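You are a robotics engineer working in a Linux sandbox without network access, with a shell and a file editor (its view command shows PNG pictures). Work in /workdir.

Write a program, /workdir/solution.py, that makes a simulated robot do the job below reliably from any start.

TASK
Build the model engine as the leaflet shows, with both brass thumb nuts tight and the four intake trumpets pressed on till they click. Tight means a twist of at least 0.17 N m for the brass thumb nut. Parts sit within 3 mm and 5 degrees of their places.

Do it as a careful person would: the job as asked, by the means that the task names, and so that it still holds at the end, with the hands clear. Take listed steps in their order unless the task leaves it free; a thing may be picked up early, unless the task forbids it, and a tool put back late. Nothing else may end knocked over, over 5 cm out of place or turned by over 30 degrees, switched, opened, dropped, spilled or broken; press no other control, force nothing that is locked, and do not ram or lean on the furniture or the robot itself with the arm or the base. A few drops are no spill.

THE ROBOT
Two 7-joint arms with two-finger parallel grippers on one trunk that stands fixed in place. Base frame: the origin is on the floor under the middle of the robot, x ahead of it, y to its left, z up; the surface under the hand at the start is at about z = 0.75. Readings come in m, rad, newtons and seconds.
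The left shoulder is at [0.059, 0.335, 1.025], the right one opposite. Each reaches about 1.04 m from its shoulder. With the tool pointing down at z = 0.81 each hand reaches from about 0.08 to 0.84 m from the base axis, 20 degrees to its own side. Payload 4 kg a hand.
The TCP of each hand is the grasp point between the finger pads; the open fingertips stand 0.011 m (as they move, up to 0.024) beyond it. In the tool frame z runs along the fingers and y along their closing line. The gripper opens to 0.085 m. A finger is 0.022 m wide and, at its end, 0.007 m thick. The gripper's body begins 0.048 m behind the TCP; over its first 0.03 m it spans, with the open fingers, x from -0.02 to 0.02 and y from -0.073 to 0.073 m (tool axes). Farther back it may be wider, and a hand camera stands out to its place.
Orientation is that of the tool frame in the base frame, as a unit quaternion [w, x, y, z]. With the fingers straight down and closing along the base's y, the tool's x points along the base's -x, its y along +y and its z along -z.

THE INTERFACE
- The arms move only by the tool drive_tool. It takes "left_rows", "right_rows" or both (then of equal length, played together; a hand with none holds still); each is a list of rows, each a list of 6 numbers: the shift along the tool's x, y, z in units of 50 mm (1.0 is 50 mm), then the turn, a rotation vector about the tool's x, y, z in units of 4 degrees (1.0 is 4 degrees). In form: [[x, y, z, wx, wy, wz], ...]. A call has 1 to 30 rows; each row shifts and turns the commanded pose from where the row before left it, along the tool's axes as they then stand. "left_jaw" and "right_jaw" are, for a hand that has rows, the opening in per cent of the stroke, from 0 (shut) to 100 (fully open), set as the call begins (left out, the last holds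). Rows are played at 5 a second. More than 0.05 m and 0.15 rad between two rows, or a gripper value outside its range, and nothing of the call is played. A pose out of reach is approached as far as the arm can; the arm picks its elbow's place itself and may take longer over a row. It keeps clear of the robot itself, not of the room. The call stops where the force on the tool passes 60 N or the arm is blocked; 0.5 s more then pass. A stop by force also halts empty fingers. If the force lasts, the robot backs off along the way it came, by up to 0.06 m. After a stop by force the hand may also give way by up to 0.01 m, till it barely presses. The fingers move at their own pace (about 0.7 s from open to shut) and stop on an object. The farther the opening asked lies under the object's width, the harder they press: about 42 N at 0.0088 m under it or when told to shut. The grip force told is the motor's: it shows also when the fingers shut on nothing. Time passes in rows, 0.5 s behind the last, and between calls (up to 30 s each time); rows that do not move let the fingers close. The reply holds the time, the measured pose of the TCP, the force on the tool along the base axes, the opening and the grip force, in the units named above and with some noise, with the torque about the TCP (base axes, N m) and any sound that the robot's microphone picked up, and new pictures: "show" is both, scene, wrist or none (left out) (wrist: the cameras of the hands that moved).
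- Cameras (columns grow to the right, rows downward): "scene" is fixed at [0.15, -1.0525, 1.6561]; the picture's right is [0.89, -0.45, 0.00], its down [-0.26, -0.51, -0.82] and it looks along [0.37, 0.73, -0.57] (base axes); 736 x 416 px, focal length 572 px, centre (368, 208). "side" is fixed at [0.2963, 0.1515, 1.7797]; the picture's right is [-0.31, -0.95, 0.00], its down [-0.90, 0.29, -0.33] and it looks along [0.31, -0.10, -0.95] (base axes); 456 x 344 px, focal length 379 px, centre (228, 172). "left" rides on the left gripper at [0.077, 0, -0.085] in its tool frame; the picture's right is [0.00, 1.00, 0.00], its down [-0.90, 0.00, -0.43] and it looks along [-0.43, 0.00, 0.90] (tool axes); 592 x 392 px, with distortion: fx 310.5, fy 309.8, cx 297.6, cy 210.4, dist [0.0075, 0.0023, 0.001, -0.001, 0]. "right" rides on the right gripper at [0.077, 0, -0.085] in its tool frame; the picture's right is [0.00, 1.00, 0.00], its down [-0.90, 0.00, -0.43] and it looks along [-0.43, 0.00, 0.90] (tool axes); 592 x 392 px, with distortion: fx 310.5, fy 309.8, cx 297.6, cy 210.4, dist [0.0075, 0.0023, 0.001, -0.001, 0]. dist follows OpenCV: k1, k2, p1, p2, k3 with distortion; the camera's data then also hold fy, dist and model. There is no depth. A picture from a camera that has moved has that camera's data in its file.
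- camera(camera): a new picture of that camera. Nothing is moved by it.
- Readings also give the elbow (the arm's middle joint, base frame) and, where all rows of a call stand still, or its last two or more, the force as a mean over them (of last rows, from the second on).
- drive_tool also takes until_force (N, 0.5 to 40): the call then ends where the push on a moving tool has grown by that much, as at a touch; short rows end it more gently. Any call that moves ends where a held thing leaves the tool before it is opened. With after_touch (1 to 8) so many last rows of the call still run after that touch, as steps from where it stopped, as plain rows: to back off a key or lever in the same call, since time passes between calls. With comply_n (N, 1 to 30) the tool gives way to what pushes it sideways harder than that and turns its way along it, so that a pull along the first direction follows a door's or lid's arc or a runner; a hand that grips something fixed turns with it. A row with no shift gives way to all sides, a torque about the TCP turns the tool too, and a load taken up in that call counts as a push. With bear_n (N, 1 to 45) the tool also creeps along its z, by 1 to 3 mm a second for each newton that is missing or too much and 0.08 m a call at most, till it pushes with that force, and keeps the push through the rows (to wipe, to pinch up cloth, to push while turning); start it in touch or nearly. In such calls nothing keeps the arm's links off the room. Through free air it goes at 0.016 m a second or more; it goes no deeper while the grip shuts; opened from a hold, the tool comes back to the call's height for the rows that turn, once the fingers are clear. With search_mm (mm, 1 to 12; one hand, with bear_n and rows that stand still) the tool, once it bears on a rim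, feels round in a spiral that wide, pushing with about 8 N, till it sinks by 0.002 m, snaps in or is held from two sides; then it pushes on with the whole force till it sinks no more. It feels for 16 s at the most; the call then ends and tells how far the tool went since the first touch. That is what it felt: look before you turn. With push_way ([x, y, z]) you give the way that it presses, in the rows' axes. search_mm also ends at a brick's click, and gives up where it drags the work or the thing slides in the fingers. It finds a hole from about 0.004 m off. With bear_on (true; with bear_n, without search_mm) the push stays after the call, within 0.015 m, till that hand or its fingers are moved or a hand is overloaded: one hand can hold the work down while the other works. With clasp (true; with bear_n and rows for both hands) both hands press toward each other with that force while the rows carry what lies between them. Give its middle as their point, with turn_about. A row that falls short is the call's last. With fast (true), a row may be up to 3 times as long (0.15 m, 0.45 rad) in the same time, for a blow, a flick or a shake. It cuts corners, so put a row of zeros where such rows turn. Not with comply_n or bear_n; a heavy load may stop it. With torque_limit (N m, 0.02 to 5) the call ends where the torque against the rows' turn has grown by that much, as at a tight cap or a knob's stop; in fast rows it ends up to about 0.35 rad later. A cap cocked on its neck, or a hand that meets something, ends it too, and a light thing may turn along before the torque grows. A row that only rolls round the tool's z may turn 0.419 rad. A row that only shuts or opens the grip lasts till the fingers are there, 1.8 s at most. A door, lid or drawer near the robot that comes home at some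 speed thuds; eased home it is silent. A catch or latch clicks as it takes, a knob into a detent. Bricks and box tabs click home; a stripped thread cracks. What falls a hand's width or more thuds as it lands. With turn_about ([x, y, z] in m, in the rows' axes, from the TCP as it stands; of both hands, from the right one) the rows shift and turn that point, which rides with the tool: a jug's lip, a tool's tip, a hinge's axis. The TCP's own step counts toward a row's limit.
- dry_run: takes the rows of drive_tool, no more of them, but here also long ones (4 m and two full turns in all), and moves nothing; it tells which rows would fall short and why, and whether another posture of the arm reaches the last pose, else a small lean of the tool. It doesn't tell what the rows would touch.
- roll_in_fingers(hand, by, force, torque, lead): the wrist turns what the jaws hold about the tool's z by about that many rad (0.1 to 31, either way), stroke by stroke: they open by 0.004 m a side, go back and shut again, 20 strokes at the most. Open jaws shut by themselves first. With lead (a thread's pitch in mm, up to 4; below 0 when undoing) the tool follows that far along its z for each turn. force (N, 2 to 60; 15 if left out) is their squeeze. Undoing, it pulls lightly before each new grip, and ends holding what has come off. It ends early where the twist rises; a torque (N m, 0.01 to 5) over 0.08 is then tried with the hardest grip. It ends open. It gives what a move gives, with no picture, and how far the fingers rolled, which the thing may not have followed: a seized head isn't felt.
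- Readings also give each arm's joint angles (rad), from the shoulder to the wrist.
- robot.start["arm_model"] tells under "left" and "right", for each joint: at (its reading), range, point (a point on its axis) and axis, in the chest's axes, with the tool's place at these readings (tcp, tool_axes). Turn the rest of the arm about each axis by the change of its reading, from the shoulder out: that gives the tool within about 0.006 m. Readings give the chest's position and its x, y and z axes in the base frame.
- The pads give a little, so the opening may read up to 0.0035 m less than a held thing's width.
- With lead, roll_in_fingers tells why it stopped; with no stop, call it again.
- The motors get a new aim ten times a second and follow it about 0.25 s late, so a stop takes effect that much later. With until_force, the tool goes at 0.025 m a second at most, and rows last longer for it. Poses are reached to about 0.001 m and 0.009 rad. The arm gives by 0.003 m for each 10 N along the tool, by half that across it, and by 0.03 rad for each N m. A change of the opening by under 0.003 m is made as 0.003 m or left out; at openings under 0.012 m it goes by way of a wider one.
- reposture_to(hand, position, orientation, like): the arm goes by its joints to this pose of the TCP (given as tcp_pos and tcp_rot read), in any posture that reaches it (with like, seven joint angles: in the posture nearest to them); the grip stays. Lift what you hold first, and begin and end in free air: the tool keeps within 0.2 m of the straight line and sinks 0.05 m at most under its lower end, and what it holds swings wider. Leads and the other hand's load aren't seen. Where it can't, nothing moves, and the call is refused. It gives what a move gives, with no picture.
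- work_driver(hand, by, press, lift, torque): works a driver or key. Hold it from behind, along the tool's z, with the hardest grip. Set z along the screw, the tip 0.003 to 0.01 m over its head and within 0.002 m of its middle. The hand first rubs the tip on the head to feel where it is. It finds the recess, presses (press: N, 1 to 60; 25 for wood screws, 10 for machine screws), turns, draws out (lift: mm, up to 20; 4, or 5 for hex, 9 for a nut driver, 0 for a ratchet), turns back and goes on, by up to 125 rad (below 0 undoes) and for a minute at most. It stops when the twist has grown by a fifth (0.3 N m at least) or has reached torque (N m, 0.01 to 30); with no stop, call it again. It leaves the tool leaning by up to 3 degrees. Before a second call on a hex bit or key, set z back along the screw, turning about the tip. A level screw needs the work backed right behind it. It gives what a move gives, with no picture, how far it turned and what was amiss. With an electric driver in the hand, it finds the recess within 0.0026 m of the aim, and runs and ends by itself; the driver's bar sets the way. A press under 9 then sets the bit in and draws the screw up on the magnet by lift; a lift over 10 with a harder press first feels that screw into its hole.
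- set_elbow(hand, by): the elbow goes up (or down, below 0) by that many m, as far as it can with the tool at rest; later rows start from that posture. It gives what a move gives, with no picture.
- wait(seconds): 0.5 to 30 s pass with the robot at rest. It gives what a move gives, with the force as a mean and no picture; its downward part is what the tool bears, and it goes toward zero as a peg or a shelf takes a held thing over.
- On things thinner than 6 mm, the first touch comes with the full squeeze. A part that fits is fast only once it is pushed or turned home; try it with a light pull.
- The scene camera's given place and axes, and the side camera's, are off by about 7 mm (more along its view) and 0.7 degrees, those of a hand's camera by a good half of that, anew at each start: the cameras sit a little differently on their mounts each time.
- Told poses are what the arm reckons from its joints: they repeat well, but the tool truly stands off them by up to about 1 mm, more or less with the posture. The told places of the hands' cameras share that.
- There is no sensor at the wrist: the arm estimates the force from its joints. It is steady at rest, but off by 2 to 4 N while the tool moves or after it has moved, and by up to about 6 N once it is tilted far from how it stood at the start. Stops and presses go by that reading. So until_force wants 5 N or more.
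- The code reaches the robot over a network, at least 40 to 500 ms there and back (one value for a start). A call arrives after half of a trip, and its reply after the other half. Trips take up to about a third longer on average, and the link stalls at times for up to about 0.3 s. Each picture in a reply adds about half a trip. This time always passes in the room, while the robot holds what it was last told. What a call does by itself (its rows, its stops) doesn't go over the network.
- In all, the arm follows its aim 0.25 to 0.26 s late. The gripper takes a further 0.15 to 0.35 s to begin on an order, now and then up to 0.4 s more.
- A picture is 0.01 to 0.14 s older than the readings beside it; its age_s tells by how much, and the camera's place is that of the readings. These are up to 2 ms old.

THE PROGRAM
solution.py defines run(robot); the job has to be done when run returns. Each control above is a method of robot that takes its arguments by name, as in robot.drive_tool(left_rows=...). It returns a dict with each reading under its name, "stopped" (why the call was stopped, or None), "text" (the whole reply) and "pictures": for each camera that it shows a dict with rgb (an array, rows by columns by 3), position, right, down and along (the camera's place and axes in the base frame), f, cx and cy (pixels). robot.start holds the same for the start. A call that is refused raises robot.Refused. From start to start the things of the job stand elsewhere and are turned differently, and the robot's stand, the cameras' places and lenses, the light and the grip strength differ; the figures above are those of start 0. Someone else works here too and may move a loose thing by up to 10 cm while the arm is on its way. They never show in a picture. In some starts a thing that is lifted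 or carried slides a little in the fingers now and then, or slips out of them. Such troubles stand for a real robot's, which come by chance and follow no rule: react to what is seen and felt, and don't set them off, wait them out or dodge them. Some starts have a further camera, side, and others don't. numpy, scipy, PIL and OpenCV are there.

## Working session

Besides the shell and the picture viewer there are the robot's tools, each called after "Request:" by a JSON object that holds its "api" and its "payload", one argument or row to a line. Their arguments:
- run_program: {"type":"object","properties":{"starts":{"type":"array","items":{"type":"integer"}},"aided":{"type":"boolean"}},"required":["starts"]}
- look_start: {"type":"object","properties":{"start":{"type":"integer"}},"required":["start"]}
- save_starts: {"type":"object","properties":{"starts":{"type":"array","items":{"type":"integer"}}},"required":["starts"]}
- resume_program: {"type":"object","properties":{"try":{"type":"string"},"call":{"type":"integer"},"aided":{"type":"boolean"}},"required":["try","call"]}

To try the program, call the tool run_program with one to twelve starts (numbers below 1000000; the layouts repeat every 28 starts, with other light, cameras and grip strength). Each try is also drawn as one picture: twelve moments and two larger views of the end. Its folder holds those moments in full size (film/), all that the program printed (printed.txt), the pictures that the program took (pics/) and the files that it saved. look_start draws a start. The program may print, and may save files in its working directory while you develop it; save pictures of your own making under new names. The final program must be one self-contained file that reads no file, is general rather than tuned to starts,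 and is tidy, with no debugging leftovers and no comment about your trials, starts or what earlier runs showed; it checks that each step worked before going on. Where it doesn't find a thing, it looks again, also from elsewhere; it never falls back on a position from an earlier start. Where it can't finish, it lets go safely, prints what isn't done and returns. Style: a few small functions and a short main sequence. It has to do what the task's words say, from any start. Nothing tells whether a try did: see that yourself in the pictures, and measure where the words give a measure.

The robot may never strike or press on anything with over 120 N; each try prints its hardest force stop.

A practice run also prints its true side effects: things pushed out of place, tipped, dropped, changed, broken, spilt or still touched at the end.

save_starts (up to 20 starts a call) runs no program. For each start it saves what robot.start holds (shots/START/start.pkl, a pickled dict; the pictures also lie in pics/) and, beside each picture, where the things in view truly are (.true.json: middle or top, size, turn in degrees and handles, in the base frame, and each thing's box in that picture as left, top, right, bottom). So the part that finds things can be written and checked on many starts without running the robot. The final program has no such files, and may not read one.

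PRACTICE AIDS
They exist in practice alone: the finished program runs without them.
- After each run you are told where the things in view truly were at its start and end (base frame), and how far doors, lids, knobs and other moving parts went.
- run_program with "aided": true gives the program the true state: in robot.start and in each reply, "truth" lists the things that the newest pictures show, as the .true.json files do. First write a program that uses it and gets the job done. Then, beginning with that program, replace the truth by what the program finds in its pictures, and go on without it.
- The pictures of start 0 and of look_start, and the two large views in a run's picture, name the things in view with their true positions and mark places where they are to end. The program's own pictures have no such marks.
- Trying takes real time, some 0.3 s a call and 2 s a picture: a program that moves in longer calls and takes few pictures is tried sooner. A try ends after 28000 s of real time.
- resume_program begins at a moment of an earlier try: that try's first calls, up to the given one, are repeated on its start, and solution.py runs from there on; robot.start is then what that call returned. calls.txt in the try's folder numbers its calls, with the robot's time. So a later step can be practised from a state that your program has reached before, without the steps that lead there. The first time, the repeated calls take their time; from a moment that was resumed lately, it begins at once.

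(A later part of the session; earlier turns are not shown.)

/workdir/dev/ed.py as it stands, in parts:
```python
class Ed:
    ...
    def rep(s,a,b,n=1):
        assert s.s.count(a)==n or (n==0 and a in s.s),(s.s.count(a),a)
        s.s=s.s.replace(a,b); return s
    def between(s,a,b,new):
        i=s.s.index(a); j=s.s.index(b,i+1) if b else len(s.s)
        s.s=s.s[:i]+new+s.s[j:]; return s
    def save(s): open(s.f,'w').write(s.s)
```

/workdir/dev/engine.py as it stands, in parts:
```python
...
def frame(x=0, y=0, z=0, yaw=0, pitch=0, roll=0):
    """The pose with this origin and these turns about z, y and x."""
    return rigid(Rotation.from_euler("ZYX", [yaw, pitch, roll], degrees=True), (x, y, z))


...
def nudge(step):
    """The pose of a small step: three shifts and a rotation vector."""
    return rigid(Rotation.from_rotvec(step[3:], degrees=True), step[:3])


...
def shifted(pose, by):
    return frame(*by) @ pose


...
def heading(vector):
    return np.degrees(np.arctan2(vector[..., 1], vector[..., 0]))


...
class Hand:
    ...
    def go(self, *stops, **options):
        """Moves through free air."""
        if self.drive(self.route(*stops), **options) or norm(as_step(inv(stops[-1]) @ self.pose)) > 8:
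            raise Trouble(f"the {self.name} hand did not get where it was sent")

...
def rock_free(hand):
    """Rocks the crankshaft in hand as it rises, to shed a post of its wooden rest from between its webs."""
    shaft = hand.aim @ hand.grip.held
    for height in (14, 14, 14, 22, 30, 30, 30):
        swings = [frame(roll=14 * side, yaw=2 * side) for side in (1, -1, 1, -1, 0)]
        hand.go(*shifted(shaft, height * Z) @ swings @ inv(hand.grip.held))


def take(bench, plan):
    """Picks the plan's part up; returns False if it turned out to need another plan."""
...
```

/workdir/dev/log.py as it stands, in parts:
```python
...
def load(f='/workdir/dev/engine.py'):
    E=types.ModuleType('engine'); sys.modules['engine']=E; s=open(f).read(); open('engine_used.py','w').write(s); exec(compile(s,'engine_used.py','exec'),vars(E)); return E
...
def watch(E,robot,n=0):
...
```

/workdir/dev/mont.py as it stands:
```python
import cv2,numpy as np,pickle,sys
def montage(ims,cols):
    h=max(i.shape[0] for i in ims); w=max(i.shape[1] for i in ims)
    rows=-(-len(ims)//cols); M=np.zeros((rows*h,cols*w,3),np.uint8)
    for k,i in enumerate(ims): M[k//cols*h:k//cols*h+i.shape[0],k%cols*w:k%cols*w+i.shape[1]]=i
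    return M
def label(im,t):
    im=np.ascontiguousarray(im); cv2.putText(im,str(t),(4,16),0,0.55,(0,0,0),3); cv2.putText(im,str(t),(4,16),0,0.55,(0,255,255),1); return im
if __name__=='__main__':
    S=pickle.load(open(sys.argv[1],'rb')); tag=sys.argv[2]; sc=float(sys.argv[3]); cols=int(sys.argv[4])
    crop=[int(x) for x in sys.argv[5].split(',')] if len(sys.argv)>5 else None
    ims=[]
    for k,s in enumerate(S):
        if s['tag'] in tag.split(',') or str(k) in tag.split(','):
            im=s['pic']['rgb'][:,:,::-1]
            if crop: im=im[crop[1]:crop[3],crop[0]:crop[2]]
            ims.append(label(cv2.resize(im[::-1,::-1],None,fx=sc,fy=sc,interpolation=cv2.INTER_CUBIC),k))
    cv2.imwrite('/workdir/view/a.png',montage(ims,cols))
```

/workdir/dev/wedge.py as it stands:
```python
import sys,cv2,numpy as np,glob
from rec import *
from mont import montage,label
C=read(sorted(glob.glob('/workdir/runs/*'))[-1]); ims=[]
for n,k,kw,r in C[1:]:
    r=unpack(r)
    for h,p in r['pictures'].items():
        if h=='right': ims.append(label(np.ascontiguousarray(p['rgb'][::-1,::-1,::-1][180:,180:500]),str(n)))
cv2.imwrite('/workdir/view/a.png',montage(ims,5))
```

```bash
cd /workdir/dev/src; cat 6_shop.py; cat 2_vision.py
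```

```text
# ---------------------------------------------------------------- the bench

SURVEY = ((430, 360, 0, 85), (430, 100, 0, 17), (560, 100, 0, 85),  # the left hand's x, y, tilt and opening
          (680, 100, 12, 47), (680, 360, 12, 85), (560, 360, 0, 17))
FOUND = 0.22  # the least match at which a part counts as seen


class Bench:
    """The two hands, and what is known of the engine and of the parts on the table."""

    def __init__(self, robot):
        self.robot = robot
        self.hands = [Hand(robot, "left"), Hand(robot, "right")]
        self.todo = list(STEPS)
        self.built = Kind("engine", crankcase(), turned(frame(), 3))  # as far as it stands
        self.engine, self.loose, self.clutter = None, [], np.zeros((0, 3))

    def sweep(self, offset=(0, 0), yaw=0):
        """Pictures of the whole bench, taken with both hands side by side."""
        views = []
        for x, y, tilt, opening in SURVEY:
            routes = [hand.route(frame(x + offset[0], y + offset[1] - 230 * (1 + hand.side), CRUISE - 5, pitch=-tilt)
                                 @ frame(yaw=-yaw * hand.side) @ DOWN) for hand in self.hands]
            count = max(map(len, routes)) + 1
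            for first in range(0, count, 30):
                order = {"show": "wrist"} if first + 30 >= count else {}
                for hand, route in zip(self.hands, routes):
                    poses = (route + route[-1:] * count)[first:min(count, first + 30)]
                    order |= hand.order(poses, None if hand.part else opening)
                reply = self.robot.drive_tool(**order)
                for hand in self.hands:
                    hand.note(reply)
            for hand in self.hands:
                hand.aim = hand.pose
                if hand.part:
                    hand.view.blockers.append((hand.part.kind.shape, hand.view.tool @ hand.grip.held))
                views.append(hand.view)
        return views

    def calibrate(self, views):
        own = [[view for view in views if view.hand is hand] for hand in self.hands]
        for hand, its in zip(self.hands, own):
            hand.wood = np.median([view.hue[::4, ::4] for view in its], axis=(0, 1, 2))
            find_mount(hand, its)
        case = candidates({self.built: 1}, PlanView(views, BENCH))[0][1]
        for some in (*own, views):
            pose = fit(self.built.shape, case.pose, some)
            calibrate(some, self.built.shape, frame(*pose[:2, 3], TABLE, heading(pose[:3, 0])))

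    def locate(self, views):
        """Finds the engine and the loose parts in the views, the large ones first."""
        wanted = Counter([self.built] + [step.kind for step in self.todo])
        wanted -= Counter(hand.part.kind for hand in self.hands if hand.part)
        found, shapes = [], []
        for kinds in ((self.built, BLOCK, COVER), (HEAD,), (CRANKSHAFT,), (CAMSHAFT, TRUMPET, LINER, NUT)):
            plan = PlanView(views, BENCH, list(shapes))
            for score, part in candidates({kind: wanted[kind] for kind in kinds if wanted[kind]}, plan):
                is_free = not any(part.reaches_into(other) or other.reaches_into(part) for other in found)
                if wanted[part.kind] and score > FOUND and is_free:
                    found.append(part)
                    shapes.append((part.kind.shape, part.pose))
                    wanted[part.kind] -= 1
        self.engine = next((part for part in found if part.kind is self.built), None)
        self.loose = [part for part in found if part is not self.engine]
        self.clutter = PlanView(views, BENCH, shapes).clutter()

    def survey(self, sweeps=1):
        """Looks over the bench so many times, and more often while the next step lacks something."""
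        views = []
        for count, (offset, yaw) in enumerate((((0, 0), 0), ((-70, 110), 30), ((-70, -110), 30)), 1):
            for hand in self.hands:
                hand.withdraw()
            views += self.sweep(offset, yaw)
            if self.hands[0].mount is MOUNT:
                self.calibrate(views)
            if count >= sweeps:
                self.locate(views)
                if self.engine and self.parts(self.todo[0].kind):
                    return
        raise Trouble(f"the {(self.todo[0].kind if self.engine else self.built).name} is nowhere in sight")

    def parts(self, kind):
        """The part in hand, or else the loose ones of this kind."""
        return [hand.part for hand in self.hands if hand.part] or [part for part in self.loose if part.kind is kind]

    def things(self, but=()):
        return [(part.kind.shape, part.pose) for part in [self.engine, *self.loose] if part not in but]

    def cloud(self, but=()):
        return np.vstack([self.clutter] + [moved(pose, shape.skin) for shape, pose in self.things(but)])

    def takes(self, parts):
        """(part, cost, hand, grip, turn) for the ways to have one of these parts in hand."""
        held = [(hand.part, 0, hand, hand.grip, None) for hand in self.hands if hand.part in parts]
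        return held or [(part, *way) for part in parts for way in ways_to_take(self.hands, part, self.cloud([part]))]

    def seating(self, step):
        """The step's seat as a target."""
        seats, cloud = frame(*step.seat) @ step.kind.twins, self.cloud(self.parts(step.kind))

        @lru_cache(None)
        def put(hand, grip):
            tools = self.engine.pose @ shifted(seats, short_of_seat(step, grip, seats[0]) * Z) @ inv(grip.held)
            return effort(hand, tools, grip.width + 6, cloud) if grip.final else (np.inf, 0)

        return Target(self.engine.pose @ seats, put)

    def stagings(self, kind, lie, onward):
        """The best few targets at which to put a part down so, for its way to one of the onward targets."""
        cloud, rated = self.cloud(), []
        for place in clear_places(kind, lie, cloud):
            rated += transfers(self.takes([Part(kind, lie, place)]), onward)[:1]

        def target(plan):
            goals = plan.part.pose @ kind.twins
            return Target(goals, lru_cache(None)(lambda hand, grip: effort(
                hand, goals @ inv(grip.held), grip.width + SPARE, cloud, plan.cost + REGRIP)), lie)

        return [target(plan) for plan in sorted(rated, key=lambda plan: plan.cost)[:8]]

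    def hemmed_in(self, part):
        """Whether the engine, as it grows, will stand in the way of the hand that takes this part."""
        grown, cloud = self.built.shape, self.cloud([part])
        for step in takewhile(lambda step: step.kind is not part.kind, self.todo):
            grown = grown.joined(step.kind.shape, step.seat)
        now, later = (min((way[0] for way in ways_to_take(self.hands, part, points)), default=0)
                      for points in (cloud, np.r_[cloud, moved(self.engine.pose, grown.skin)]))
        return later > now + 8

    def plans(self, parts):
        """Plans, cheapest first, that bring one of these parts of a kind nearer to its seat."""
        step = next(step for step in self.todo if step.kind is parts[0].kind)
        takes, targets, is_due = self.takes(parts), [self.seating(step)], step is self.todo[0]
        for count, lie in enumerate(step.kind.lies[:2 if step.kind is TRUMPET else 1]):
            if not is_due or all(plan.cost > (REGRIP + 6) * count + 18 for plan in transfers(takes, targets)):
                targets += self.stagings(step.kind, lie, targets)
        return transfers(takes, targets if is_due else targets[1:])

    def choose(self, step):
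        """The cheapest plan that the arm can follow; the other hand is parked for it.
        Parts that the engine would hem in are moved away before it grows."""
        groups = [self.parts(step.kind)]
        if step.kind is CRANKSHAFT and not any(hand.part for hand in self.hands):
            groups[:0] = [[part] for part in self.loose if apart(part.pose, self.engine.pose) < 170 and self.hemmed_in(part)]
        for plan in (plan for parts in groups if parts for plan in self.plans(parts)[:20]):
            hand = plan.hand
            self.hands[hand is self.hands[0]].park()
            fetch = [] if hand.part else [hand.high(plan.pick), backed(plan.pick, 55), plan.pick, hand.high(plan.pick)]
            if hand.can_follow(hand.high(hand.pose), *fetch, hand.high(plan.place), plan.place):
                return plan
        raise Trouble(f"the {step.kind.name} is out of reach")

    def spot(self, part, view):
        """Refits a part on the table to a close view, and returns how much that changed its pose."""
        shape, before, others = part.kind.shape, part.pose, self.things([part])
        level = before @ inv(part.lie.pose)
        guesses = [level @ flip @ part.lie.pose for flip in FLIPS[:1 + (part.lie.pose is TOPPLED)]]
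        pose = best_fit(shape, guesses, [view], part.lie.play, others, level, 0)[1]
        if match(shape, pose, [view], others) < FOUND:
            raise Trouble(f"the {part.kind.name} is not where it was")
        part.pose = shifted(pose, max(0, TABLE - moved(pose, shape.skin)[:, 2].min()) * Z)
        return norm(as_step(inv(before) @ part.pose))

    def tool_at(self, hand, seat, height):
        """The tool's pose with the part in hand over its seat, at this height."""
        return self.engine.pose @ shifted(seat, (height - seat[2, 3]) * Z) @ inv(hand.grip.held)

    def check_held(self, view):
        """Refits the part in hand, which may have slid in the fingers."""
        hand = view.hand
        guesses = [shifted(view.tool @ hand.grip.held, -by * Z) for by in (0, 5, 10)]
        pose = best_fit(hand.part.kind.shape, guesses, [view], (0.7, 0.5, 2, 1, 2, 0.5), (), view.tool)[1]
        hand.grip = replace(hand.grip, held=inv(view.tool) @ pose)
        view.blockers.append((hand.part.kind.shape, pose))

    def check_engine(self, views, others=()):
        pose = fit(self.built.shape, self.engine.pose, views, (5, 5, 0.7, 0.1, 0.1, 2), others)
        if likeness(self.built.shape, pose, views, others) < 0.15:
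            raise Trouble("the engine is not where it was")
        self.engine.pose = pose

    def check(self, views):
        self.check_held(views[-1])
        self.check_engine(views)

    def is_seated(self, step, seat, view):
        """Whether the view shows the step's part in its seat."""
        shape = step.kind.shape
        self.check_engine([view], [(shape, self.engine.pose @ seat)])
        guesses = [self.engine.pose @ shifted(seat, up * Z) for up in (0, 5, 10)]
        others = [(self.built.shape, shifted(self.engine.pose, -2 * Z))]
        score, pose = best_fit(shape, guesses, [view], (1, 1, 6, 1, 2, 1), others, self.engine.pose)
        return score > 0.15 and (abs(as_step(inv(self.engine.pose @ seat) @ pose)) < (3, 3, 3, 9, 5, 5)).all()

    def count_done(self, step):
        self.built.shape = self.built.shape.joined(step.kind.shape, step.seat)
        self.todo.remove(step)


# ---------------------------------------------------------------- seeing

MOUNT = frame(77, 0, -84.3, pitch=-25.5) @ frame(yaw=90)  # a hand camera in its tool's frame
ON_TABLE = (20, 20, 0.3, 0.05, 0.05, 20)  # how far a fit may shift and turn a thing, per axis


def grain(image):
    """Edge directions as complex numbers of the doubled angle, of length near 1 on a clear edge."""
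    shade = cv2.GaussianBlur(np.log(image + 15), (0, 0), 0.8)
    gx, gy = (cv2.Sobel(shade, -1, dx, 1 - dx, scale=1 / 8) for dx in (1, 0))
    xx, yy, xy = (cv2.transform(a * b, np.ones((1, 3))) for a, b in ((gx, gx), (gy, gy), (gx, gy)))
    return (xx - yy + 2j * xy) / (xx + yy + 0.004)


class View:
    """One picture of a hand camera, with the place it was taken from."""

    def __init__(self, picture, hand):
        self.hand, self.width = hand, hand.width
        self.lens = np.array([[picture["f"], 0, picture["cx"]],
                              [0, picture.get("fy", picture["f"]), picture["cy"]], [0, 0, 1]])
        bent = np.array(picture.get("dist", np.zeros(5)), float)
        self.image = cv2.undistort(picture["rgb"].astype(np.float32), self.lens, bent)
        axes = np.c_[picture["right"], picture["down"], picture["along"]]
        self.tool = rigid(Rotation.from_matrix(axes), 1000 * np.array(picture["position"])) @ inv(MOUNT)
        self.blockers = [(gripper_shape(round(self.width - 2)), self.tool)]

    @property
    def camera(self):
        return self.tool @ self.hand.mount

    @cached_property
    def grain(self):
        return grain(self.image)

    @cached_property
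    def hue(self):
        shade = np.log(self.image + 10)
        return cv2.transform(shade, np.array([[-1.0, 0, 1], [1, -1, 0], [0, 1, -1]]))

    @cached_property
    def tint(self):
        """How much greyer, redder and more golden than the wooden table each pixel is: 0 to 1."""
        return np.clip((self.hue - self.hand.wood - 0.1) / 0.22, 0, 1).astype(np.float32)

    def pixels(self, points):
        """Where points of the camera's frame show."""
        return points[..., :2] / np.maximum(points[..., 2:], 1) * self.lens.diagonal()[:2] + self.lens[:2, 2]

    def shows(self, points, others=()):
        """Which points of the base frame lie in the picture with nothing in front of them."""
        spots = self.pixels(moved(inv(self.camera), points))
        seen = ((spots > 6) & (spots < np.subtract(self.image.shape[1::-1], 7))).all(1)
        for shape, pose in [*self.blockers, *others]:
            back = inv(pose)
            seen[seen] = ~shape.hides(moved(back, points[seen]), moved(back, self.camera[:3, 3]))
        return seen

    def edges(self, shape, pose, others=()):
        points, ways = shape.edges(moved(inv(pose), self.camera[:3, 3]))
        seen = self.shows(moved(pose, points), others)
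        return points[seen], ways[seen]

    def trace(self, edges, pose):
        """The pixels of model edges and the unit vectors across them."""
        to_camera = inv(self.camera) @ pose
        spots = self.pixels(moved(to_camera, edges[0]))
        along = self.pixels(moved(to_camera, edges[0] + 0.1 * edges[1])) - spots
        return spots, along[:, ::-1] * (1, -1) / (norm(along, axis=1, keepdims=True) + 1e-9)

    def sample(self, spots, image=None):
        spots = spots.astype(np.float32)
        return cv2.remap(self.image if image is None else image, spots[..., 0], spots[..., 1],
                         cv2.INTER_CUBIC, borderMode=cv2.BORDER_REPLICATE)

    def agreement(self, edges, pose):
        """For each model edge point, how well the picture's edges run along it: -1 to 1."""
        spots, across = self.trace(edges, pose)
        column, row = np.clip(np.rint(spots), 0, np.subtract(self.image.shape[1::-1], 1)).astype(int).T
        return (self.grain[row, column] * (across @ (1, -1j)) ** 2).real

    def miscolour(self, shape, pose, others=()):
        """For each of the model's colour probes in sight, how wrong the picture's tint is: 0 to 1."""
        points, (which, wanted) = moved(pose, shape.probes[:, :3]), shape.probes[:, 3:].T
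        tints = self.sample(self.pixels(moved(inv(self.camera), points))[None], self.tint)[0]
        return abs(which.astype(int).choose(tints.T) - wanted)[self.shows(points, others)]

    def measure(self, edges, pose, reach):
        """Pixels from each model edge point to the picture's edge, their weights, and
        how each point's pixel follows a step of the thing."""
        spots, across = self.trace(edges, pose)
        steps = np.arange(-reach - 1, reach + 1.1, 0.5)
        strip = spots[:, None] + steps[:, None] * across[:, None]
        colour = sum(self.sample(strip + k * across[:, None, ::-1] * (1, -1)) for k in (-1, 0, 1)) / 3
        slope = norm(colour[:, 2:] - colour[:, :-2], axis=2)
        peaks = (slope[:, 1:-1] >= slope[:, :-2]) & (slope[:, 1:-1] > slope[:, 2:])
        liking = peaks * np.sqrt(slope[:, 1:-1]) * np.exp(-(steps[2:-2] / reach) ** 2)
        best, rows = liking.argmax(1), np.arange(len(spots))
        before, peak, after = (slope[rows, best + k] for k in range(3))
        miss = steps[best + 2] + 0.25 * (before - after) / np.minimum(before - 2 * peak + after, -1e-6)
        weight = peaks.any(1) * np.clip((peak - 3) / 17, 0, 1)
        to_camera = inv(self.camera) @ pose
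        points, gain = moved(to_camera, edges[0]), across * self.lens.diagonal()[:2]
        pull = np.c_[gain, -(gain * points[:, :2]).sum(1) / points[:, 2]] / points[:, 2:] @ to_camera[:3, :3]
        return np.where(weight > 0, miss, 0), weight, np.c_[pull, np.radians(np.cross(edges[0], pull))]


def solve(miss, weight, slopes, reach, stiffness, drift):
    """The step that best explains the misses, outliers aside, against a spring to the first guess."""
    step = np.zeros(len(stiffness))
    for _ in range(6):
        trust = weight / (1 + ((miss - slopes @ step) / (0.2 * reach)) ** 2) / 4
        firmness = slopes.T @ (trust[:, None] * slopes) + stiffness
        step = np.linalg.solve(firmness, slopes.T @ (trust * miss) - stiffness @ drift)
    return step


def sightings(shape, pose, views, others=()):
    found = [(view, view.edges(shape, pose, others)) for view in views]
    return [(view, edges) for view, edges in found if len(edges[0]) > 5]


def rating(shape, agreement, miscolour):
    return (agreement + shape.bonus) * np.clip(1.3 - 1.3 * miscolour / max(shape.probes[:, 4].mean(), 0.5), 0, 1)


def likeness(shape, pose, views, others=()):
    """How well the pictures' edges bear out a thing at this pose: about 0 for not at all, 1 at best."""
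    lines = [view.agreement(edges, pose) for view, edges in sightings(shape, pose, views, others)]
    return np.concatenate(lines + [np.zeros(10)]).mean()


def match(shape, pose, views, others=()):
    """The same by edges and colour together, for a thing on the table."""
    wrong = [view.miscolour(shape, pose, others) for view in views]
    return rating(shape, likeness(shape, pose, views, others), np.concatenate(wrong + [[1]]).mean())


def fit(shape, guess, views, play=ON_TABLE, others=(), axes=None, reaches=(9, 5, 3, 2, 2)):
    """The pose near the guess at which the model's edges lie on the pictures'.
    The play is about the given axes; without them, about the guess's own."""
    pose = guess
    basis = np.kron(np.eye(2), np.eye(3) if axes is None else guess[:3, :3].T @ axes[:3, :3])
    stiffness = basis @ np.diag(np.power(play, -2.0)) @ basis.T
    for turn, reach in enumerate(reaches):
        if turn in (0, 2):
            seen = sightings(shape, pose, views, others)
        if not seen:
            break
        parts = map(np.concatenate, zip(*[view.measure(edges, pose, reach) for view, edges in seen]))
        pose = pose @ nudge(solve(*parts, reach, stiffness, as_step(inv(guess) @ pose)))
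    return pose


def best_fit(shape, guesses, views, play, others=(), axes=None, lead=0.12):
    """The likeness and pose of the best fit from these guesses, of which the first has a lead."""
    poses = [fit(shape, guess, views, play, others, axes) for guess in guesses]
    scores = np.array([likeness(shape, pose, views, others) for pose in poses])
    best = np.argmax(scores + lead * (np.arange(len(poses)) == 0))
    return scores[best], poses[best]


def calibrate(views, shape=None, pose=None, reaches=(5, 3, 2, 2)):
    """Fits the cameras' mounts to their hands' own fingers and, if given, to a thing on the table."""
    hands = list({view.hand.name: view.hand for view in views}.values())
    stiffness = np.diag(np.power((20.0, 20, 20, 2, 2, 2) * len(hands) + (20, 20, 0.02, 0.02, 0.02, 20), -2))
    for reach in reaches:
        rows = []
        for view in views:
            marks = pad_edges(view.width).marks
            targets = [((marks[:, :3], marks[:, 3:6]), view.tool, 0)]
            targets += [(edges, pose, 1) for _, edges in sightings(shape, pose, [view])] if shape else []
            for edges, place, is_free in targets:
                miss, weight, slopes = view.measure(edges, place, reach)
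                link = inv(view.camera) @ place
                pull, twist = slopes[:, :3] @ link[:3, :3].T, slopes[:, 3:] @ link[:3, :3].T
                twist = twist + np.radians(np.cross(link[:3, 3], pull))
                by_mounts = np.kron([hand is view.hand for hand in hands], np.c_[-pull, -twist])
                rows.append((miss, weight, np.c_[by_mounts, is_free * slopes]))
        drift = np.concatenate([as_step(inv(MOUNT) @ hand.mount) for hand in hands] + [np.zeros(6)])
        steps = solve(*map(np.concatenate, zip(*rows)), reach, stiffness, drift).reshape(-1, 6)
        for hand, step in zip(hands, steps):
            hand.mount = hand.mount @ nudge(step)
        pose = pose @ nudge(steps[-1]) if shape else None


def find_mount(hand, views):
    """A first calibration from the fingers alone, wherever the camera sits on its mount."""
    pads = [(view, np.split(pad_edges(view.width).marks[::2, :6], 2, axis=1)) for view in views]

    def fitness(mount):
        hand.mount = mount
        return np.mean([view.agreement(edges, view.tool).mean() for view, edges in pads])

    def refined(mount):
        hand.mount = mount
        calibrate(views, reaches=(6, 4, 3, 2, 2))
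        return hand.mount

    shifts = product(np.arange(-10, 10.1, 1.25), np.arange(-10, 10.1, 2.5), np.arange(-12, 12.1, 4))
    mounts = sorted((MOUNT @ frame(*shift) for shift in shifts), key=fitness)
    hand.mount = max(map(refined, mounts[-8:]), key=fitness)


def flattened(image, warp, size):
    return cv2.warpPerspective(image, warp, size, flags=cv2.WARP_INVERSE_MAP | cv2.INTER_LINEAR)


class PlanView:
    """Several views laid over each other at any height, to search a stretch of the table."""
    CELL, LAYER, WAYS, RIM = 1.5, 5, 8, 80

    def __init__(self, views, area, others=()):
        self.views, self.others, self.corner = views, others, np.array(area[::2], float)
        self.size = tuple(int(np.ptp(span) / self.CELL) for span in (area[:2], area[2:]))
        self.layers = {}

    @cached_property
    def masks(self):
        """For each view, a small picture of how much each pixel counts."""
        masks = []
        for view in self.views:
            columns, rows = np.meshgrid(*(np.arange(0, n, 4) for n in view.image.shape[1::-1]))
            rays = np.c_[columns.ravel(), rows.ravel(), np.ones(rows.size)] @ inv(view.lens).T
            fall = np.maximum(-rays @ view.camera[2, :3], 0.01)
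            on_table = moved(view.camera, rays * ((view.camera[2, 3] - TABLE) / fall)[:, None])
            free = view.shows(on_table, self.others).reshape(rows.shape)
            steep = (fall / norm(rays, axis=1)).reshape(rows.shape)
            masks.append((cv2.erode(free.astype(np.uint8), np.ones((3, 3))) * steep ** 2).astype(np.float32))
        return masks

    def layer(self, index):
        """Maps of what lies at this height: one for each edge direction, then the tints."""
        if index not in self.layers:
            total = np.zeros((*self.size[::-1], 6), np.float32)
            plane = np.array([[self.CELL, 0, self.corner[0]], [0, self.CELL, self.corner[1]],
                              [0, 0, TABLE + index * self.LAYER], [0, 0, 1]])
            for view, mask in zip(self.views, self.masks):
                warp = view.lens @ inv(view.camera)[:3] @ plane
                weight = flattened(mask, np.diag([0.25, 0.25, 1]) @ warp, self.size)
                x, y, w, h = cv2.boundingRect((weight > 0).astype(np.uint8))
                if w > 4 and h > 4:
                    warp = warp @ [[1, 0, x], [0, 1, y], [0, 0, 1]]
                    lines, tint = grain(flattened(view.image, warp, (w, h))), flattened(view.tint, warp, (w, h))
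                    maps = np.dstack([lines.real, lines.imag, tint, np.ones((h, w), np.float32)])
                    total[y:y + h, x:x + w] += maps * weight[y:y + h, x:x + w, None]
            real, imaginary, *tints = np.moveaxis(total[..., :5] / (total[..., 5:] + 0.1), 2, 0)
            angles = np.arange(self.WAYS, dtype=np.float32) * 2 * np.pi / self.WAYS
            maps = [real * np.cos(angle) + imaginary * np.sin(angle) for angle in angles] + tints
            self.layers[index] = [np.pad(one, self.RIM) for one in maps]
        return self.layers[index]

    def under(self, point, which):
        """One of the maps, shifted so that each cell holds what lies at this offset from it."""
        x, y = np.rint(point[:2] / self.CELL).astype(int) + self.RIM
        return self.layer(round(point[2] / self.LAYER))[which][y:y + self.size[1], x:x + self.size[0]]

    def search(self, shape, lie, yaws, count):
        """The likeliest poses of a thing that lies so on the table, turned by one of the yaws."""
        points, ways = shape.edges(moved(inv(lie), 1e4 * Z))
        level = np.flatnonzero((abs(ways @ lie[2, :3]) < 0.5) & (moved(lie, points)[:, 2] > 4))
        level = level[np.linspace(0, len(level) - 1, min(len(level), 90)).astype(int)]
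        best, best_yaw = np.zeros(self.size[::-1], np.float32), np.zeros(self.size[::-1])
        for yaw in yaws:
            pose, lines, wrong = frame(yaw=yaw) @ lie, np.zeros_like(best), np.zeros_like(best)
            for point, way in zip(moved(pose, points[level]), ways[level] @ pose[:3, :3].T):
                lines += self.under(point, round((heading(way) + 90) * self.WAYS / 180) % self.WAYS)
            for point, (which, wanted) in zip(moved(pose, shape.probes[:, :3]), shape.probes[:, 3:]):
                wrong += abs(self.under(point, self.WAYS + int(which)) - int(wanted))
            score = rating(shape, lines / len(level), wrong / len(shape.probes))
            best_yaw[score > best] = yaw
            best = np.maximum(best, score)
        peaks = np.argwhere((best > 0) & (best == cv2.dilate(best, np.ones((7, 7)))))
        peaks = peaks[np.argsort(-best[tuple(peaks.T)])[:count]]
        return [frame(*self.corner + self.CELL * peak[::-1], TABLE, best_yaw[tuple(peak)]) @ lie for peak in peaks]

    def clutter(self):
        """Points on whatever else is on the table: other kits, the wooden rest and the leaning leaflets."""
        def maps(index):
            return [one[self.RIM:-self.RIM, self.RIM:-self.RIM] for one in self.layer(index)[self.WAYS:]]

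        def points(mask, z):
            return np.c_[self.corner + 4 * self.CELL * np.argwhere(mask[::4, ::4])[:, ::-1], np.full(mask[::4, ::4].sum(), z)]

        found, filled = [], True
        for index in range(10):
            filled &= cv2.blur(np.max(maps(index), axis=0), (3, 3)) > 0.7
            found.append(points(filled, TABLE + index * self.LAYER))
        found = [layer[layer[:, 0] < 770] for layer in found]
        grey, other = maps(0)[0], cv2.blur(np.max(maps(0), axis=0), (41, 21))
        edge = cv2.blur(np.roll(grey, -3, 1) - np.roll(grey, 3, 1), (1, 31))
        feet = points((edge > 0.45) & (np.roll(other, -22, 1) > 0.55), TABLE)
        found += [feet[feet[:, 0] > 750] + (0.53 * z, 0, z) for z in range(0, 260, 15)]
        return np.vstack(found)
```

```bash
cd /workdir; ls runs | tail -12; ls runs/019*; cat runs/019*/calls.txt | tail -22 | cut -c1-200; cat dev/ed.py; cat dev/build.py
```

```text
012_start0
013_start0
014_start0
015_start1
015_start2
015_start3
015_start4
016_start2
017_start2
018_start3
019_start3
020_start3
calls.pkl
calls.txt
engine_used.py
film
film.png
log.txt
pics
printed.txt
solution.py
3 4.1 s drive_tool
4 6.6 s drive_tool
5 8.4 s drive_tool
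6 10.2 s drive_tool
7 12.8 s drive_tool
8 15.1 s drive_tool
9 48.1 s drive_tool
10 48.4 s dry_run
11 52.9 s drive_tool
12 54.0 s drive_tool
13 56.2 s drive_tool
14 57.1 s drive_tool
15 58.9 s drive_tool
16 60.2 s drive_tool
17 65.1 s drive_tool
18 69.9 s drive_tool
19 74.7 s drive_tool
20 79.5 s drive_tool
21 80.7 s drive_tool
22 85.5 s drive_tool
23 90.3 s drive_tool
24 95.1 s drive_tool
class Ed:
    def __init__(s,f): s.f=f if '/' in f else '/workdir/dev/src/'+f; s.s=open(s.f).read()
    def rep(s,a,b,n=1):
        assert s.s.count(a)==n or (n==0 and a in s.s),(s.s.count(a),a)
        s.s=s.s.replace(a,b); return s
    def between(s,a,b,new):
        i=s.s.index(a); j=s.s.index(b,i+1) if b else len(s.s)
        s.s=s.s[:i]+new+s.s[j:]; return s
    def save(s): open(s.f,'w').write(s.s)
import glob
open('/workdir/dev/engine.py','w').write(''.join(open(f).read() for f in sorted(glob.glob('/workdir/dev/src/*.py'))))
```

```bash
cd /workdir; cat runs/019*/solution.py; cat runs/019*/log.txt; cat runs/020*/log.txt; cat dev/rec.py
```

```text
import sys; sys.path.insert(0,'/workdir/dev')
from log import *
def run(robot):
    E=load(); globals().update({k:v for k,v in vars(E).items() if k not in('run','print')})
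    G,b=resumed(E,robot,'015_start3',8); h=b.hands[1]; h.aim=h.pose
    P=frame(742,-39,773,-94,4)
    h.jaws(11); toTool=inv(P)@h.pose
    level=frame(742,-39,773,-94)
    def at(z,**k): return level@frame(z=z,**k)@toTool
    h.go(at(5),at(14),look=True)
    for k in range(4):
        h.go(*[at(14,roll=r) for r in (14,-14,14,-14,0)],look=True)
    h.go(at(30),look=True)
    for k in range(3):
        h.go(*[at(30,roll=r) for r in (14,-14,14,-14,0)],look=True)
"""dev recorder: wraps the robot, keeps every call and reply (pictures as png)"""
import pickle,cv2,numpy as np,time
def pack(r):
    r=dict(r); r['pictures']={k:{**p,'rgb':cv2.imencode('.png',p['rgb'],[cv2.IMWRITE_PNG_COMPRESSION,1])[1].tobytes()} for k,p in (r.get('pictures') or {}).items() if k in('left','right')}; return r
def unpack(r):
    r=dict(r); r['pictures']={k:{**p,'rgb':cv2.imdecode(np.frombuffer(p['rgb'],np.uint8),1)} for k,p in r['pictures'].items()}; return r
class Rec:
    def __init__(s,robot,n=0):
        s.r=robot; s.start=robot.start; s.Refused=robot.Refused; s.n=n; s.f=open('calls.pkl','wb'); pickle.dump((n,'start',{},pack(robot.start)),s.f); s.last=robot.start; s.truth={}; s.hook=None
    def __getattr__(s,k):
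        def call(**kw):
            r=getattr(s.r,k)(**kw); s.n+=1; pickle.dump((s.n,k,kw,pack(r)),s.f); s.f.flush()
            if k!='dry_run': s.last=r
            if r.get('truth'): s.truth=r['truth']
            if s.hook: s.hook(k,kw,r)
            return r
        return call
def read(d):
    out=[]
    with open(d+'/calls.pkl','rb') as f:
        while True:
            try: out.append(pickle.load(f))
            except (EOFError,pickle.UnpicklingError): return out
def state(b,E):
    P=lambda p:p and (p.kind.name,p.pose,p.kind.lies.index(p.lie))
    return dict(v=2,todo=[E.STEPS.index(s) for s in b.todo],engine=P(b.engine),loose=[P(p) for p in b.loose],clutter=b.clutter.astype(np.float32),
      hands=[dict(mount=h.mount,wood=h.wood,skew=h.skew,aim=h.aim,grip=h.grip and (h.grip.held,h.grip.width,h.grip.final),part=P(h.part)) for h in b.hands])
def restore(b,S,E):
    K={s.kind.name:s.kind for s in E.STEPS}; K['crankcase']=K['engine']=b.built
    def P(p):
        if not p: return None
        k=K[p[0]]; return E.Part(k,k.lies[p[2]] if 'v' in S else k.lies[int(p[0]=='intake trumpet' and p[1][2,2]<.5)],p[1])
    b.todo=[E.STEPS[i] for i in S.get('todo',range(9,15))]; b.built.shape=E.crankcase()
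    for s in E.STEPS:
        if s not in b.todo: b.built.shape=b.built.shape.joined(s.kind.shape,s.seat)
    b.engine=P(S['engine']); b.loose=[P(p) for p in S['loose']]; b.clutter=S['clutter']
    for h,d in zip(b.hands,S['hands']):
        vars(h).update(d); h.part=P(d['part']); h.grip=d.get('grip') and E.Grip(*d['grip']); h.note({**b.robot.start,'pictures':{}})
```

```bash
cd /workdir/dev; python - <<'E'
from ed import Ed
e=Ed('7_work.py')
e.between('def rock_free','def take(','''def rock_free(hand):
    """Levels the crankshaft in hand and rocks it as it rises, to shed a post of its rest from between its webs."""
    shaft = hand.aim @ hand.grip.held
    shaft = nudge([*shaft[:3, 3], 0, 0, heading(shaft[:3, 0])]) @ frame(roll=heading(shaft[2, :0:-1]))
    for height in (14, 14, 14, 14, 30, 30, 30, 30):
        swings = [frame(roll=roll) for roll in (0, 14, -14, 14, -14, 0)]
        hand.go(*shifted(shaft, height * Z) @ swings @ inv(hand.grip.held))


''').save()
E
python build.py; python - <<'E'
import sys; sys.path.insert(0,'/workdir/dev')
from engine import *
s=frame(742,-39,773,-94,4,17)
t=nudge([*s[:3, 3], 0, 0, heading(s[:3, 0])]) @ frame(roll=heading(s[2, :0:-1]))
print(Rotation.from_matrix(t[:3,:3]).as_euler('ZYX',degrees=True))
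E
```

```text
[-9.40000000e+01  0.00000000e+00  7.07098675e-02]
```

Request:
{"api": "resume_program", "payload": {
  "try": "015_start3",
  "call": 14
}}

```text
start 3: the program ran to its end; ended at 101 s after 10 calls; force stops 0; side effects: eng crank is still touched; picture: runs/021_start3/film.png
truly, at the start (base frame, m): engine crankcase middle [0.595, 0.07, 0.82], turned -90.0 degrees; crankshaft middle [0.742, -0.039, 0.773], turned -94.0 degrees; cylinder block middle [0.588, 0.31, 0.77], turned -85.0 degrees; cylinder liner middle [0.46, 0.231, 0.764], turned -41.0 degrees; cylinder liner middle [0.684, 0.294, 0.764], turned 137.0 degrees; cylinder liner middle [0.436, 0.157, 0.764], turned 114.0 degrees; cylinder liner middle [0.583, -0.076, 0.764], turned 180.0 degrees; cylinder head middle [0.564, -0.194, 0.767], turned -90.0 degrees; camshaft middle [0.508, 0.076, 0.757], turned 69.0 degrees; cam cover middle [0.76, 0.293, 0.762], turned -93.0 degrees; brass thumb nut middle [0.455, -0.09, 0.757], turned 167.0 degrees; brass thumb nut middle [0.636, -0.253, 0.757], turned 67.0 degrees; intake trumpet middle [0.635, -0.069, 0.771], turned -90.0 degrees; intake trumpet middle [0.424, 0.093, 0.76], turned 139.0 degrees; intake trumpet middle [0.646, -0.16, 0.76], turned 48.0 degrees; intake trumpet middle [0.711, -0.167, 0.76], turned 13.0 degrees
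truly, at the end (base frame, m): engine crankcase middle [0.595, 0.07, 0.82], turned -90.0 degrees; crankshaft middle [0.728, -0.04, 0.84], turned -94.0 degrees; cylinder block middle [0.588, 0.31, 0.77], turned -85.0 degrees; cylinder liner middle [0.46, 0.231, 0.764], turned -41.0 degrees; cylinder liner middle [0.684, 0.294, 0.764], turned 137.0 degrees; cylinder liner middle [0.436, 0.157, 0.764], turned 114.0 degrees; cylinder liner middle [0.583, -0.076, 0.764], turned 180.0 degrees; cylinder head middle [0.564, -0.194, 0.767], turned -90.0 degrees; camshaft middle [0.508, 0.076, 0.757], turned 69.0 degrees; cam cover middle [0.76, 0.293, 0.762], turned -93.0 degrees; brass thumb nut middle [0.455, -0.09, 0.757], turned 167.0 degrees; brass thumb nut middle [0.636, -0.253, 0.757], turned 67.0 degrees; intake trumpet middle [0.635, -0.069, 0.771], turned -90.0 degrees; intake trumpet middle [0.424, 0.093, 0.76], turned 139.0 degrees; intake trumpet middle [0.646, -0.16, 0.76], turned 48.0 degrees; intake trumpet middle [0.711, -0.167, 0.76], turned 13.0 degrees
```

```bash
cd /workdir/dev; python - <<'E'
from ed import Ed
e=Ed('7_work.py')
e.between('''    shaft = nudge([*shaft''','    for height in (14','''    yaw, _, roll = Rotation.from_matrix(shaft[:3, :3]).as_euler("ZYX", degrees=True)
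''')
e.rep('''        swings = [frame(roll=roll) for roll in (0, 14, -14, 14, -14, 0)]
        hand.go(*shifted(shaft, height * Z) @ swings @ inv(hand.grip.held))''','''        swings = [frame(*shaft[:3, 3] + height * Z, yaw, 0, roll + by) for by in (0, 14, -14, 14, -14, 0)]
        hand.go(*swings @ inv(hand.grip.held))''').save()
E
python build.py; python wedge.py; sed -n 1,20p src/7_work.py
```

```text
# ---------------------------------------------------------------- the work

NUDGES = ((0, 0), (0, 0), (1, 0), (-1, 0), (0, 1), (0, -1))  # tried in turn where a part does not go in
PROUD = {NUT: 6.4, TRUMPET: 2}  # how far above its seat a part rests before it is turned or pressed home
TIGHT = 0.3                     # N m


def rock_free(hand):
    """Levels the crankshaft in hand and rocks it as it rises, to shed a post of its rest from between its webs."""
    shaft = hand.aim @ hand.grip.held
    yaw, _, roll = Rotation.from_matrix(shaft[:3, :3]).as_euler("ZYX", degrees=True)
    for height in (14, 14, 14, 14, 30, 30, 30, 30):
        swings = [frame(*shaft[:3, 3] + height * Z, yaw, 0, roll + by) for by in (0, 14, -14, 14, -14, 0)]
        hand.go(*swings @ inv(hand.grip.held))


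def take(bench, plan):
    """Picks the plan's part up; returns False if it turned out to need another plan."""
```

View /workdir/view/a.png

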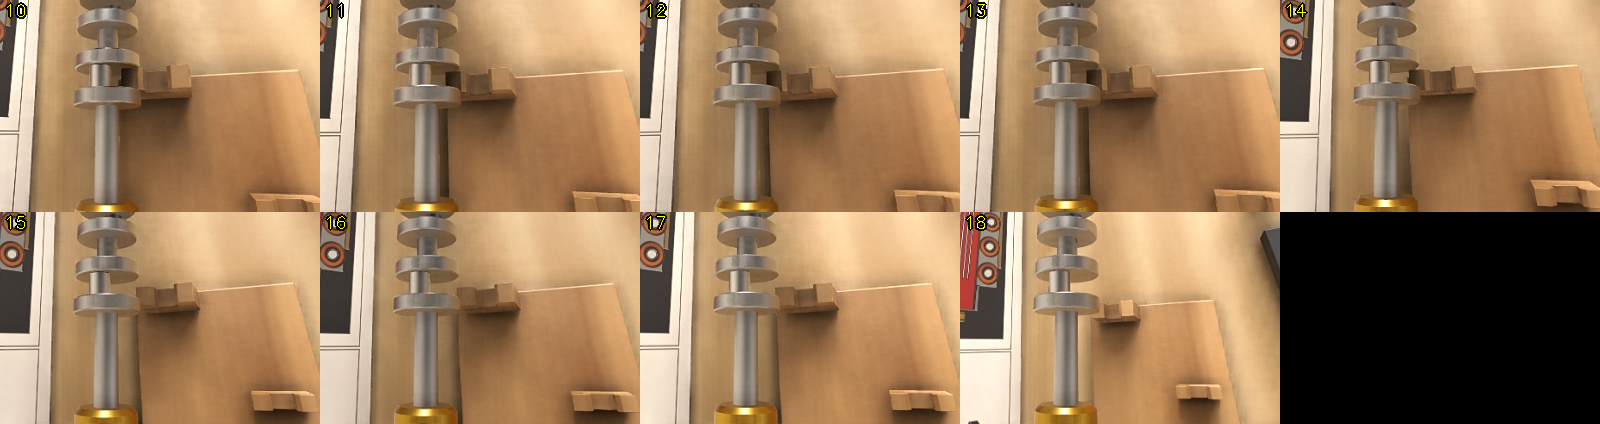

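```bash
cd /workdir; cat > dev/stub.py <<'E'
import sys; sys.path.insert(0,'/workdir/dev')
from log import *
def run(robot):
    E=load(); G=watch(E,robot); E.run(G.R)
E
cp dev/stub.py solution.py
```

```text
(no output)
```

Request:
{"api": "run_program", "payload": {
  "starts": [31,30,37,39]
}}

```text
start 31: the program ran to its end; ended at 985 s after 344 calls; force stops 0; side effects: none; picture: runs/022_start31/film.png
truly, at the start (base frame, m): engine crankcase middle [0.595, 0.07, 0.82], turned -90.0 degrees; crankshaft middle [0.742, -0.039, 0.773], turned -94.0 degrees; cylinder block middle [0.588, 0.31, 0.77], turned -85.0 degrees; cylinder liner middle [0.46, 0.23, 0.764], turned -41.0 degrees; cylinder liner middle [0.684, 0.294, 0.764], turned 137.0 degrees; cylinder liner middle [0.436, 0.157, 0.764], turned 114.0 degrees; cylinder liner middle [0.583, -0.076, 0.764], turned 180.0 degrees; cylinder head middle [0.563, -0.194, 0.767], turned -91.0 degrees; camshaft middle [0.508, 0.076, 0.757], turned 69.0 degrees; cam cover middle [0.76, 0.292, 0.762], turned -93.0 degrees; brass thumb nut middle [0.455, -0.09, 0.757], turned 167.0 degrees; brass thumb nut middle [0.636, -0.253, 0.757], turned 67.0 degrees; intake trumpet middle [0.635, -0.069, 0.771], turned -90.0 degrees; intake trumpet middle [0.424, 0.093, 0.76], turned 139.0 degrees; intake trumpet middle [0.646, -0.16, 0.76], turned 48.0 degrees; intake trumpet middle [0.711, -0.167, 0.76], turned 13.0 degrees
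truly, at the end (base frame, m): engine crankcase middle [0.595, 0.07, 0.82], turned -90.0 degrees; crankshaft middle [0.595, 0.069, 0.789], turned -90.0 degrees; cylinder block middle [0.595, 0.071, 0.814], turned -90.0 degrees; cylinder liner middle [0.595, 0.113, 0.82], turned -72.0 degrees; cylinder liner middle [0.595, 0.057, 0.82], turned 90.0 degrees; cylinder liner middle [0.595, 0.084, 0.82], turned 91.0 degrees; cylinder liner middle [0.595, 0.029, 0.82], turned 150.0 degrees; cylinder head middle [0.585, 0.071, 0.85], turned -90.0 degrees; camshaft middle [0.595, 0.071, 0.864], turned 90.0 degrees; cam cover middle [0.595, 0.07, 0.866], turned -90.0 degrees; brass thumb nut middle [0.605, 0.138, 0.885], turned 161.0 degrees; brass thumb nut middle [0.636, -0.253, 0.757], turned 67.0 degrees; intake trumpet middle [0.635, -0.069, 0.771], turned -90.0 degrees; intake trumpet middle [0.424, 0.093, 0.76], turned 139.0 degrees; intake trumpet middle [0.646, -0.16, 0.76], turned 48.0 degrees; intake trumpet middle [0.711, -0.167, 0.76], turned 13.0 degrees

start 30: the program ran to its end; ended at 1144 s after 381 calls; force stops 0; side effects: none; picture: runs/022_start30/film.png
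truly, at the start (base frame, m): engine crankcase middle [0.474, 0.011, 0.82], turned -124.0 degrees; crankshaft middle [0.724, 0.002, 0.775], turned -98.0 degrees; cylinder block middle [0.633, 0.319, 0.77], turned 178.0 degrees; cylinder liner middle [0.528, 0.239, 0.764], turned 142.0 degrees; cylinder liner middle [0.47, 0.205, 0.764], turned -16.0 degrees; cylinder liner middle [0.818, 0.28, 0.764], turned 30.0 degrees; cylinder liner middle [0.57, 0.151, 0.764], turned 82.0 degrees; cylinder head middle [0.582, -0.206, 0.767], turned -86.0 degrees; camshaft middle [0.687, 0.008, 0.769], turned -98.0 degrees; cam cover middle [0.67, 0.237, 0.762], turned 168.0 degrees; brass thumb nut middle [0.505, -0.152, 0.757], turned -102.0 degrees; brass thumb nut middle [0.37, -0.15, 0.757], turned -129.0 degrees; intake trumpet middle [0.68, -0.252, 0.76], turned 162.0 degrees; intake trumpet middle [0.694, -0.127, 0.76], turned -51.0 degrees; intake trumpet middle [0.719, -0.315, 0.76], turned 81.0 degrees; intake trumpet middle [0.621, 0.073, 0.76], turned -20.0 degrees
truly, at the end (base frame, m): engine crankcase middle [0.474, 0.011, 0.82], turned -124.0 degrees; crankshaft middle [0.474, 0.012, 0.789], turned -124.0 degrees; cylinder block middle [0.474, 0.011, 0.814], turned 56.0 degrees; cylinder liner middle [0.482, 0.022, 0.82], turned 143.0 degrees; cylinder liner middle [0.498, 0.045, 0.82], turned -22.0 degrees; cylinder liner middle [0.451, -0.024, 0.82], turned -63.0 degrees; cylinder liner middle [0.466, 0.0, 0.82], turned 82.0 degrees; cylinder head middle [0.465, 0.017, 0.85], turned -124.0 degrees; camshaft middle [0.473, 0.009, 0.864], turned -124.0 degrees; cam cover middle [0.474, 0.011, 0.866], turned 56.0 degrees; brass thumb nut middle [0.521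, 0.062, 0.885], turned -109.0 degrees; brass thumb nut middle [0.428, -0.039, 0.885], turned -150.0 degrees; intake trumpet middle [0.458, 0.039, 0.875], turned 119.0 degrees; intake trumpet middle [0.426, -0.008, 0.875], turned -36.0 degrees; intake trumpet middle [0.442, 0.016, 0.875], turned 163.0 degrees; intake trumpet middle [0.474, 0.062, 0.875], turned -21.0 degrees

start 37: the program crashed; ended at 1229 s after 590 calls; force stops 0; side effects: eng nut is still touched; picture: runs/022_start37/film.png
truly, at the start (base frame, m): engine crankcase middle [0.595, 0.07, 0.82], turned -90.0 degrees; crankshaft middle [0.737, 0.062, 0.775], turned -90.0 degrees; cylinder block middle [0.422, 0.061, 0.77], turned 94.0 degrees; cylinder liner middle [0.397, 0.184, 0.764], turned 20.0 degrees; cylinder liner middle [0.483, 0.155, 0.764], turned -65.0 degrees; cylinder liner middle [0.479, 0.256, 0.764], turned 67.0 degrees; cylinder liner middle [0.464, 0.375, 0.764], turned 38.0 degrees; cylinder head middle [0.558, -0.189, 0.767], turned -35.0 degrees; camshaft middle [0.67, 0.123, 0.757], turned -84.0 degrees; cam cover middle [0.67, 0.293, 0.762], turned -72.0 degrees; brass thumb nut middle [0.693, -0.076, 0.757], turned 12.0 degrees; brass thumb nut middle [0.683, -0.185, 0.757], turned 10.0 degrees; intake trumpet middle [0.545, 0.235, 0.76], turned 79.0 degrees; intake trumpet middle [0.482, -0.325, 0.76], turned -87.0 degrees; intake trumpet middle [0.749, -0.247, 0.76], turned -41.0 degrees; intake trumpet middle [0.752, -0.076, 0.76], turned -53.0 degrees
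truly, at the end (base frame, m): engine crankcase middle [0.586, 0.056, 0.82], turned -87.0 degrees; crankshaft middle [0.586, 0.057, 0.789], turned -87.0 degrees; cylinder block middle [0.586, 0.056, 0.814], turned 93.0 degrees; cylinder liner middle [0.584, 0.098, 0.82], turned -4.0 degrees; cylinder liner middle [0.588, 0.014, 0.82], turned -87.0 degrees; cylinder liner middle [0.587, 0.042, 0.82], turned 35.0 degrees; cylinder head middle [0.575, 0.056, 0.85], turned -87.0 degrees; camshaft middle [0.586, 0.052, 0.869], turned -87.0 degrees; cam cover middle [0.586, 0.056, 0.867], turned -87.0 degrees; brass thumb nut middle [0.44, 0.199, 0.758], turned 90.0 degrees; brass thumb nut middle [0.593, 0.124, 0.886], turned 69.0 degrees; intake trumpet middle [0.545, 0.235, 0.76], turned 79.0 degrees; intake trumpet middle [0.482, -0.325, 0.76], turned -87.0 degrees; intake trumpet middle [0.749, -0.247, 0.76], turned -41.0 degrees; intake trumpet middle [0.752, -0.076, 0.76], turned -53.0 degrees; radio plate middle [0.555, -0.515, 0.795], turned -90.0 degrees
Traceback (most recent call last):
  File "solution.py", line 4, in run
    E=load(); G=watch(E,robot); E.run(G.R)
                                ~~~~~^^^^^
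  File "engine_used.py", line 1361, in run
    clear_away(bench)
    ~~~~~~~~~~^^^^^^^
  File "engine_used.py", line 1352, in clear_away
    set_down(bench, hand, hand.part.pose, hand.part.lie)
    ~~~~~~~~^^^^^^^^^^^^^^^^^^^^^^^^^^^^^^^^^^^^^^^^^^^^
  File "engine_used.py", line 1227, in set_down
    if hand.lower(tool[2, 3] - 2, 6) > 10:
       ~~~~~~~~~~^^^^^^^^^^^^^^^^^^^
  File "/workdir/dev/log.py", line 28, in g
    if after: after(s,r,time.process_time()-t,*a,**k)
              ~~~~~^^^^^^^^^^^^^^^^^^^^^^^^^^^^^^^^^^
  File "/workdir/dev/log.py", line 51, in low
    b=G.b; w=A((inv(b.engine.pose)@h.pose@h.grip.held)[:3,3]) if h.part else ''
                    ^^^^^^^^^^^^^
AttributeError: 'NoneType' object has no attribute 'pose'

start 39: the program ran to its end; ended at 1648 s after 702 calls; force stops 0; side effects: none; picture: runs/022_start39/film.png
truly, at the start (base frame, m): engine crankcase middle [0.595, 0.12, 0.82], turned -90.0 degrees; crankshaft middle [0.753, 0.125, 0.775], turned -91.0 degrees; cylinder block middle [0.547, 0.365, 0.77], turned 35.0 degrees; cylinder liner middle [0.545, 0.263, 0.764], turned -83.0 degrees; cylinder liner middle [0.51, 0.133, 0.764], turned 180.0 degrees; cylinder liner middle [0.836, 0.393, 0.764], turned 125.0 degrees; cylinder liner middle [0.482, 0.218, 0.764], turned 93.0 degrees; cylinder head middle [0.639, -0.177, 0.767], turned -2.0 degrees; camshaft middle [0.666, 0.155, 0.757], turned -89.0 degrees; cam cover middle [0.69, 0.341, 0.762], turned -80.0 degrees; brass thumb nut middle [0.578, -0.038, 0.757], turned 80.0 degrees; brass thumb nut middle [0.494, -0.068, 0.757], turned -142.0 degrees; intake trumpet middle [0.829, -0.151, 0.76], turned 27.0 degrees; intake trumpet middle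 [0.751, -0.019, 0.76], turned -156.0 degrees; intake trumpet middle [0.693, -0.048, 0.76], turned -27.0 degrees; intake trumpet middle [0.692, -0.11, 0.76], turned -79.0 degrees
truly, at the end (base frame, m): engine crankcase middle [0.596, 0.12, 0.82], turned -90.0 degrees; crankshaft middle [0.596, 0.119, 0.789], turned -90.0 degrees; cylinder block middle [0.596, 0.12, 0.814], turned 90.0 degrees; cylinder liner middle [0.595, 0.134, 0.82], turned -120.0 degrees; cylinder liner middle [0.596, 0.106, 0.82], turned -180.0 degrees; cylinder liner middle [0.596, 0.078, 0.82], turned 54.0 degrees; cylinder liner middle [0.595, 0.162, 0.82], turned 60.0 degrees; cylinder head middle [0.585, 0.12, 0.85], turned -90.0 degrees; camshaft middle [0.595, 0.118, 0.864], turned -90.0 degrees; cam cover middle [0.596, 0.12, 0.866], turned -90.0 degrees; brass thumb nut middle [0.585, 0.052, 0.885], turned 46.0 degrees; brass thumb nut middle [0.606, 0.188, 0.885], turned -157.0 degrees; intake trumpet middle [0.566, 0.077, 0.875], turned -39.0 degrees; intake trumpet middle [0.566, 0.133, 0.875], turned -18.0 degrees; intake trumpet middle [0.566, 0.105, 0.875], turned -126.0 degrees; intake trumpet middle [0.566, 0.161, 0.875], turned -33.0 degrees
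```

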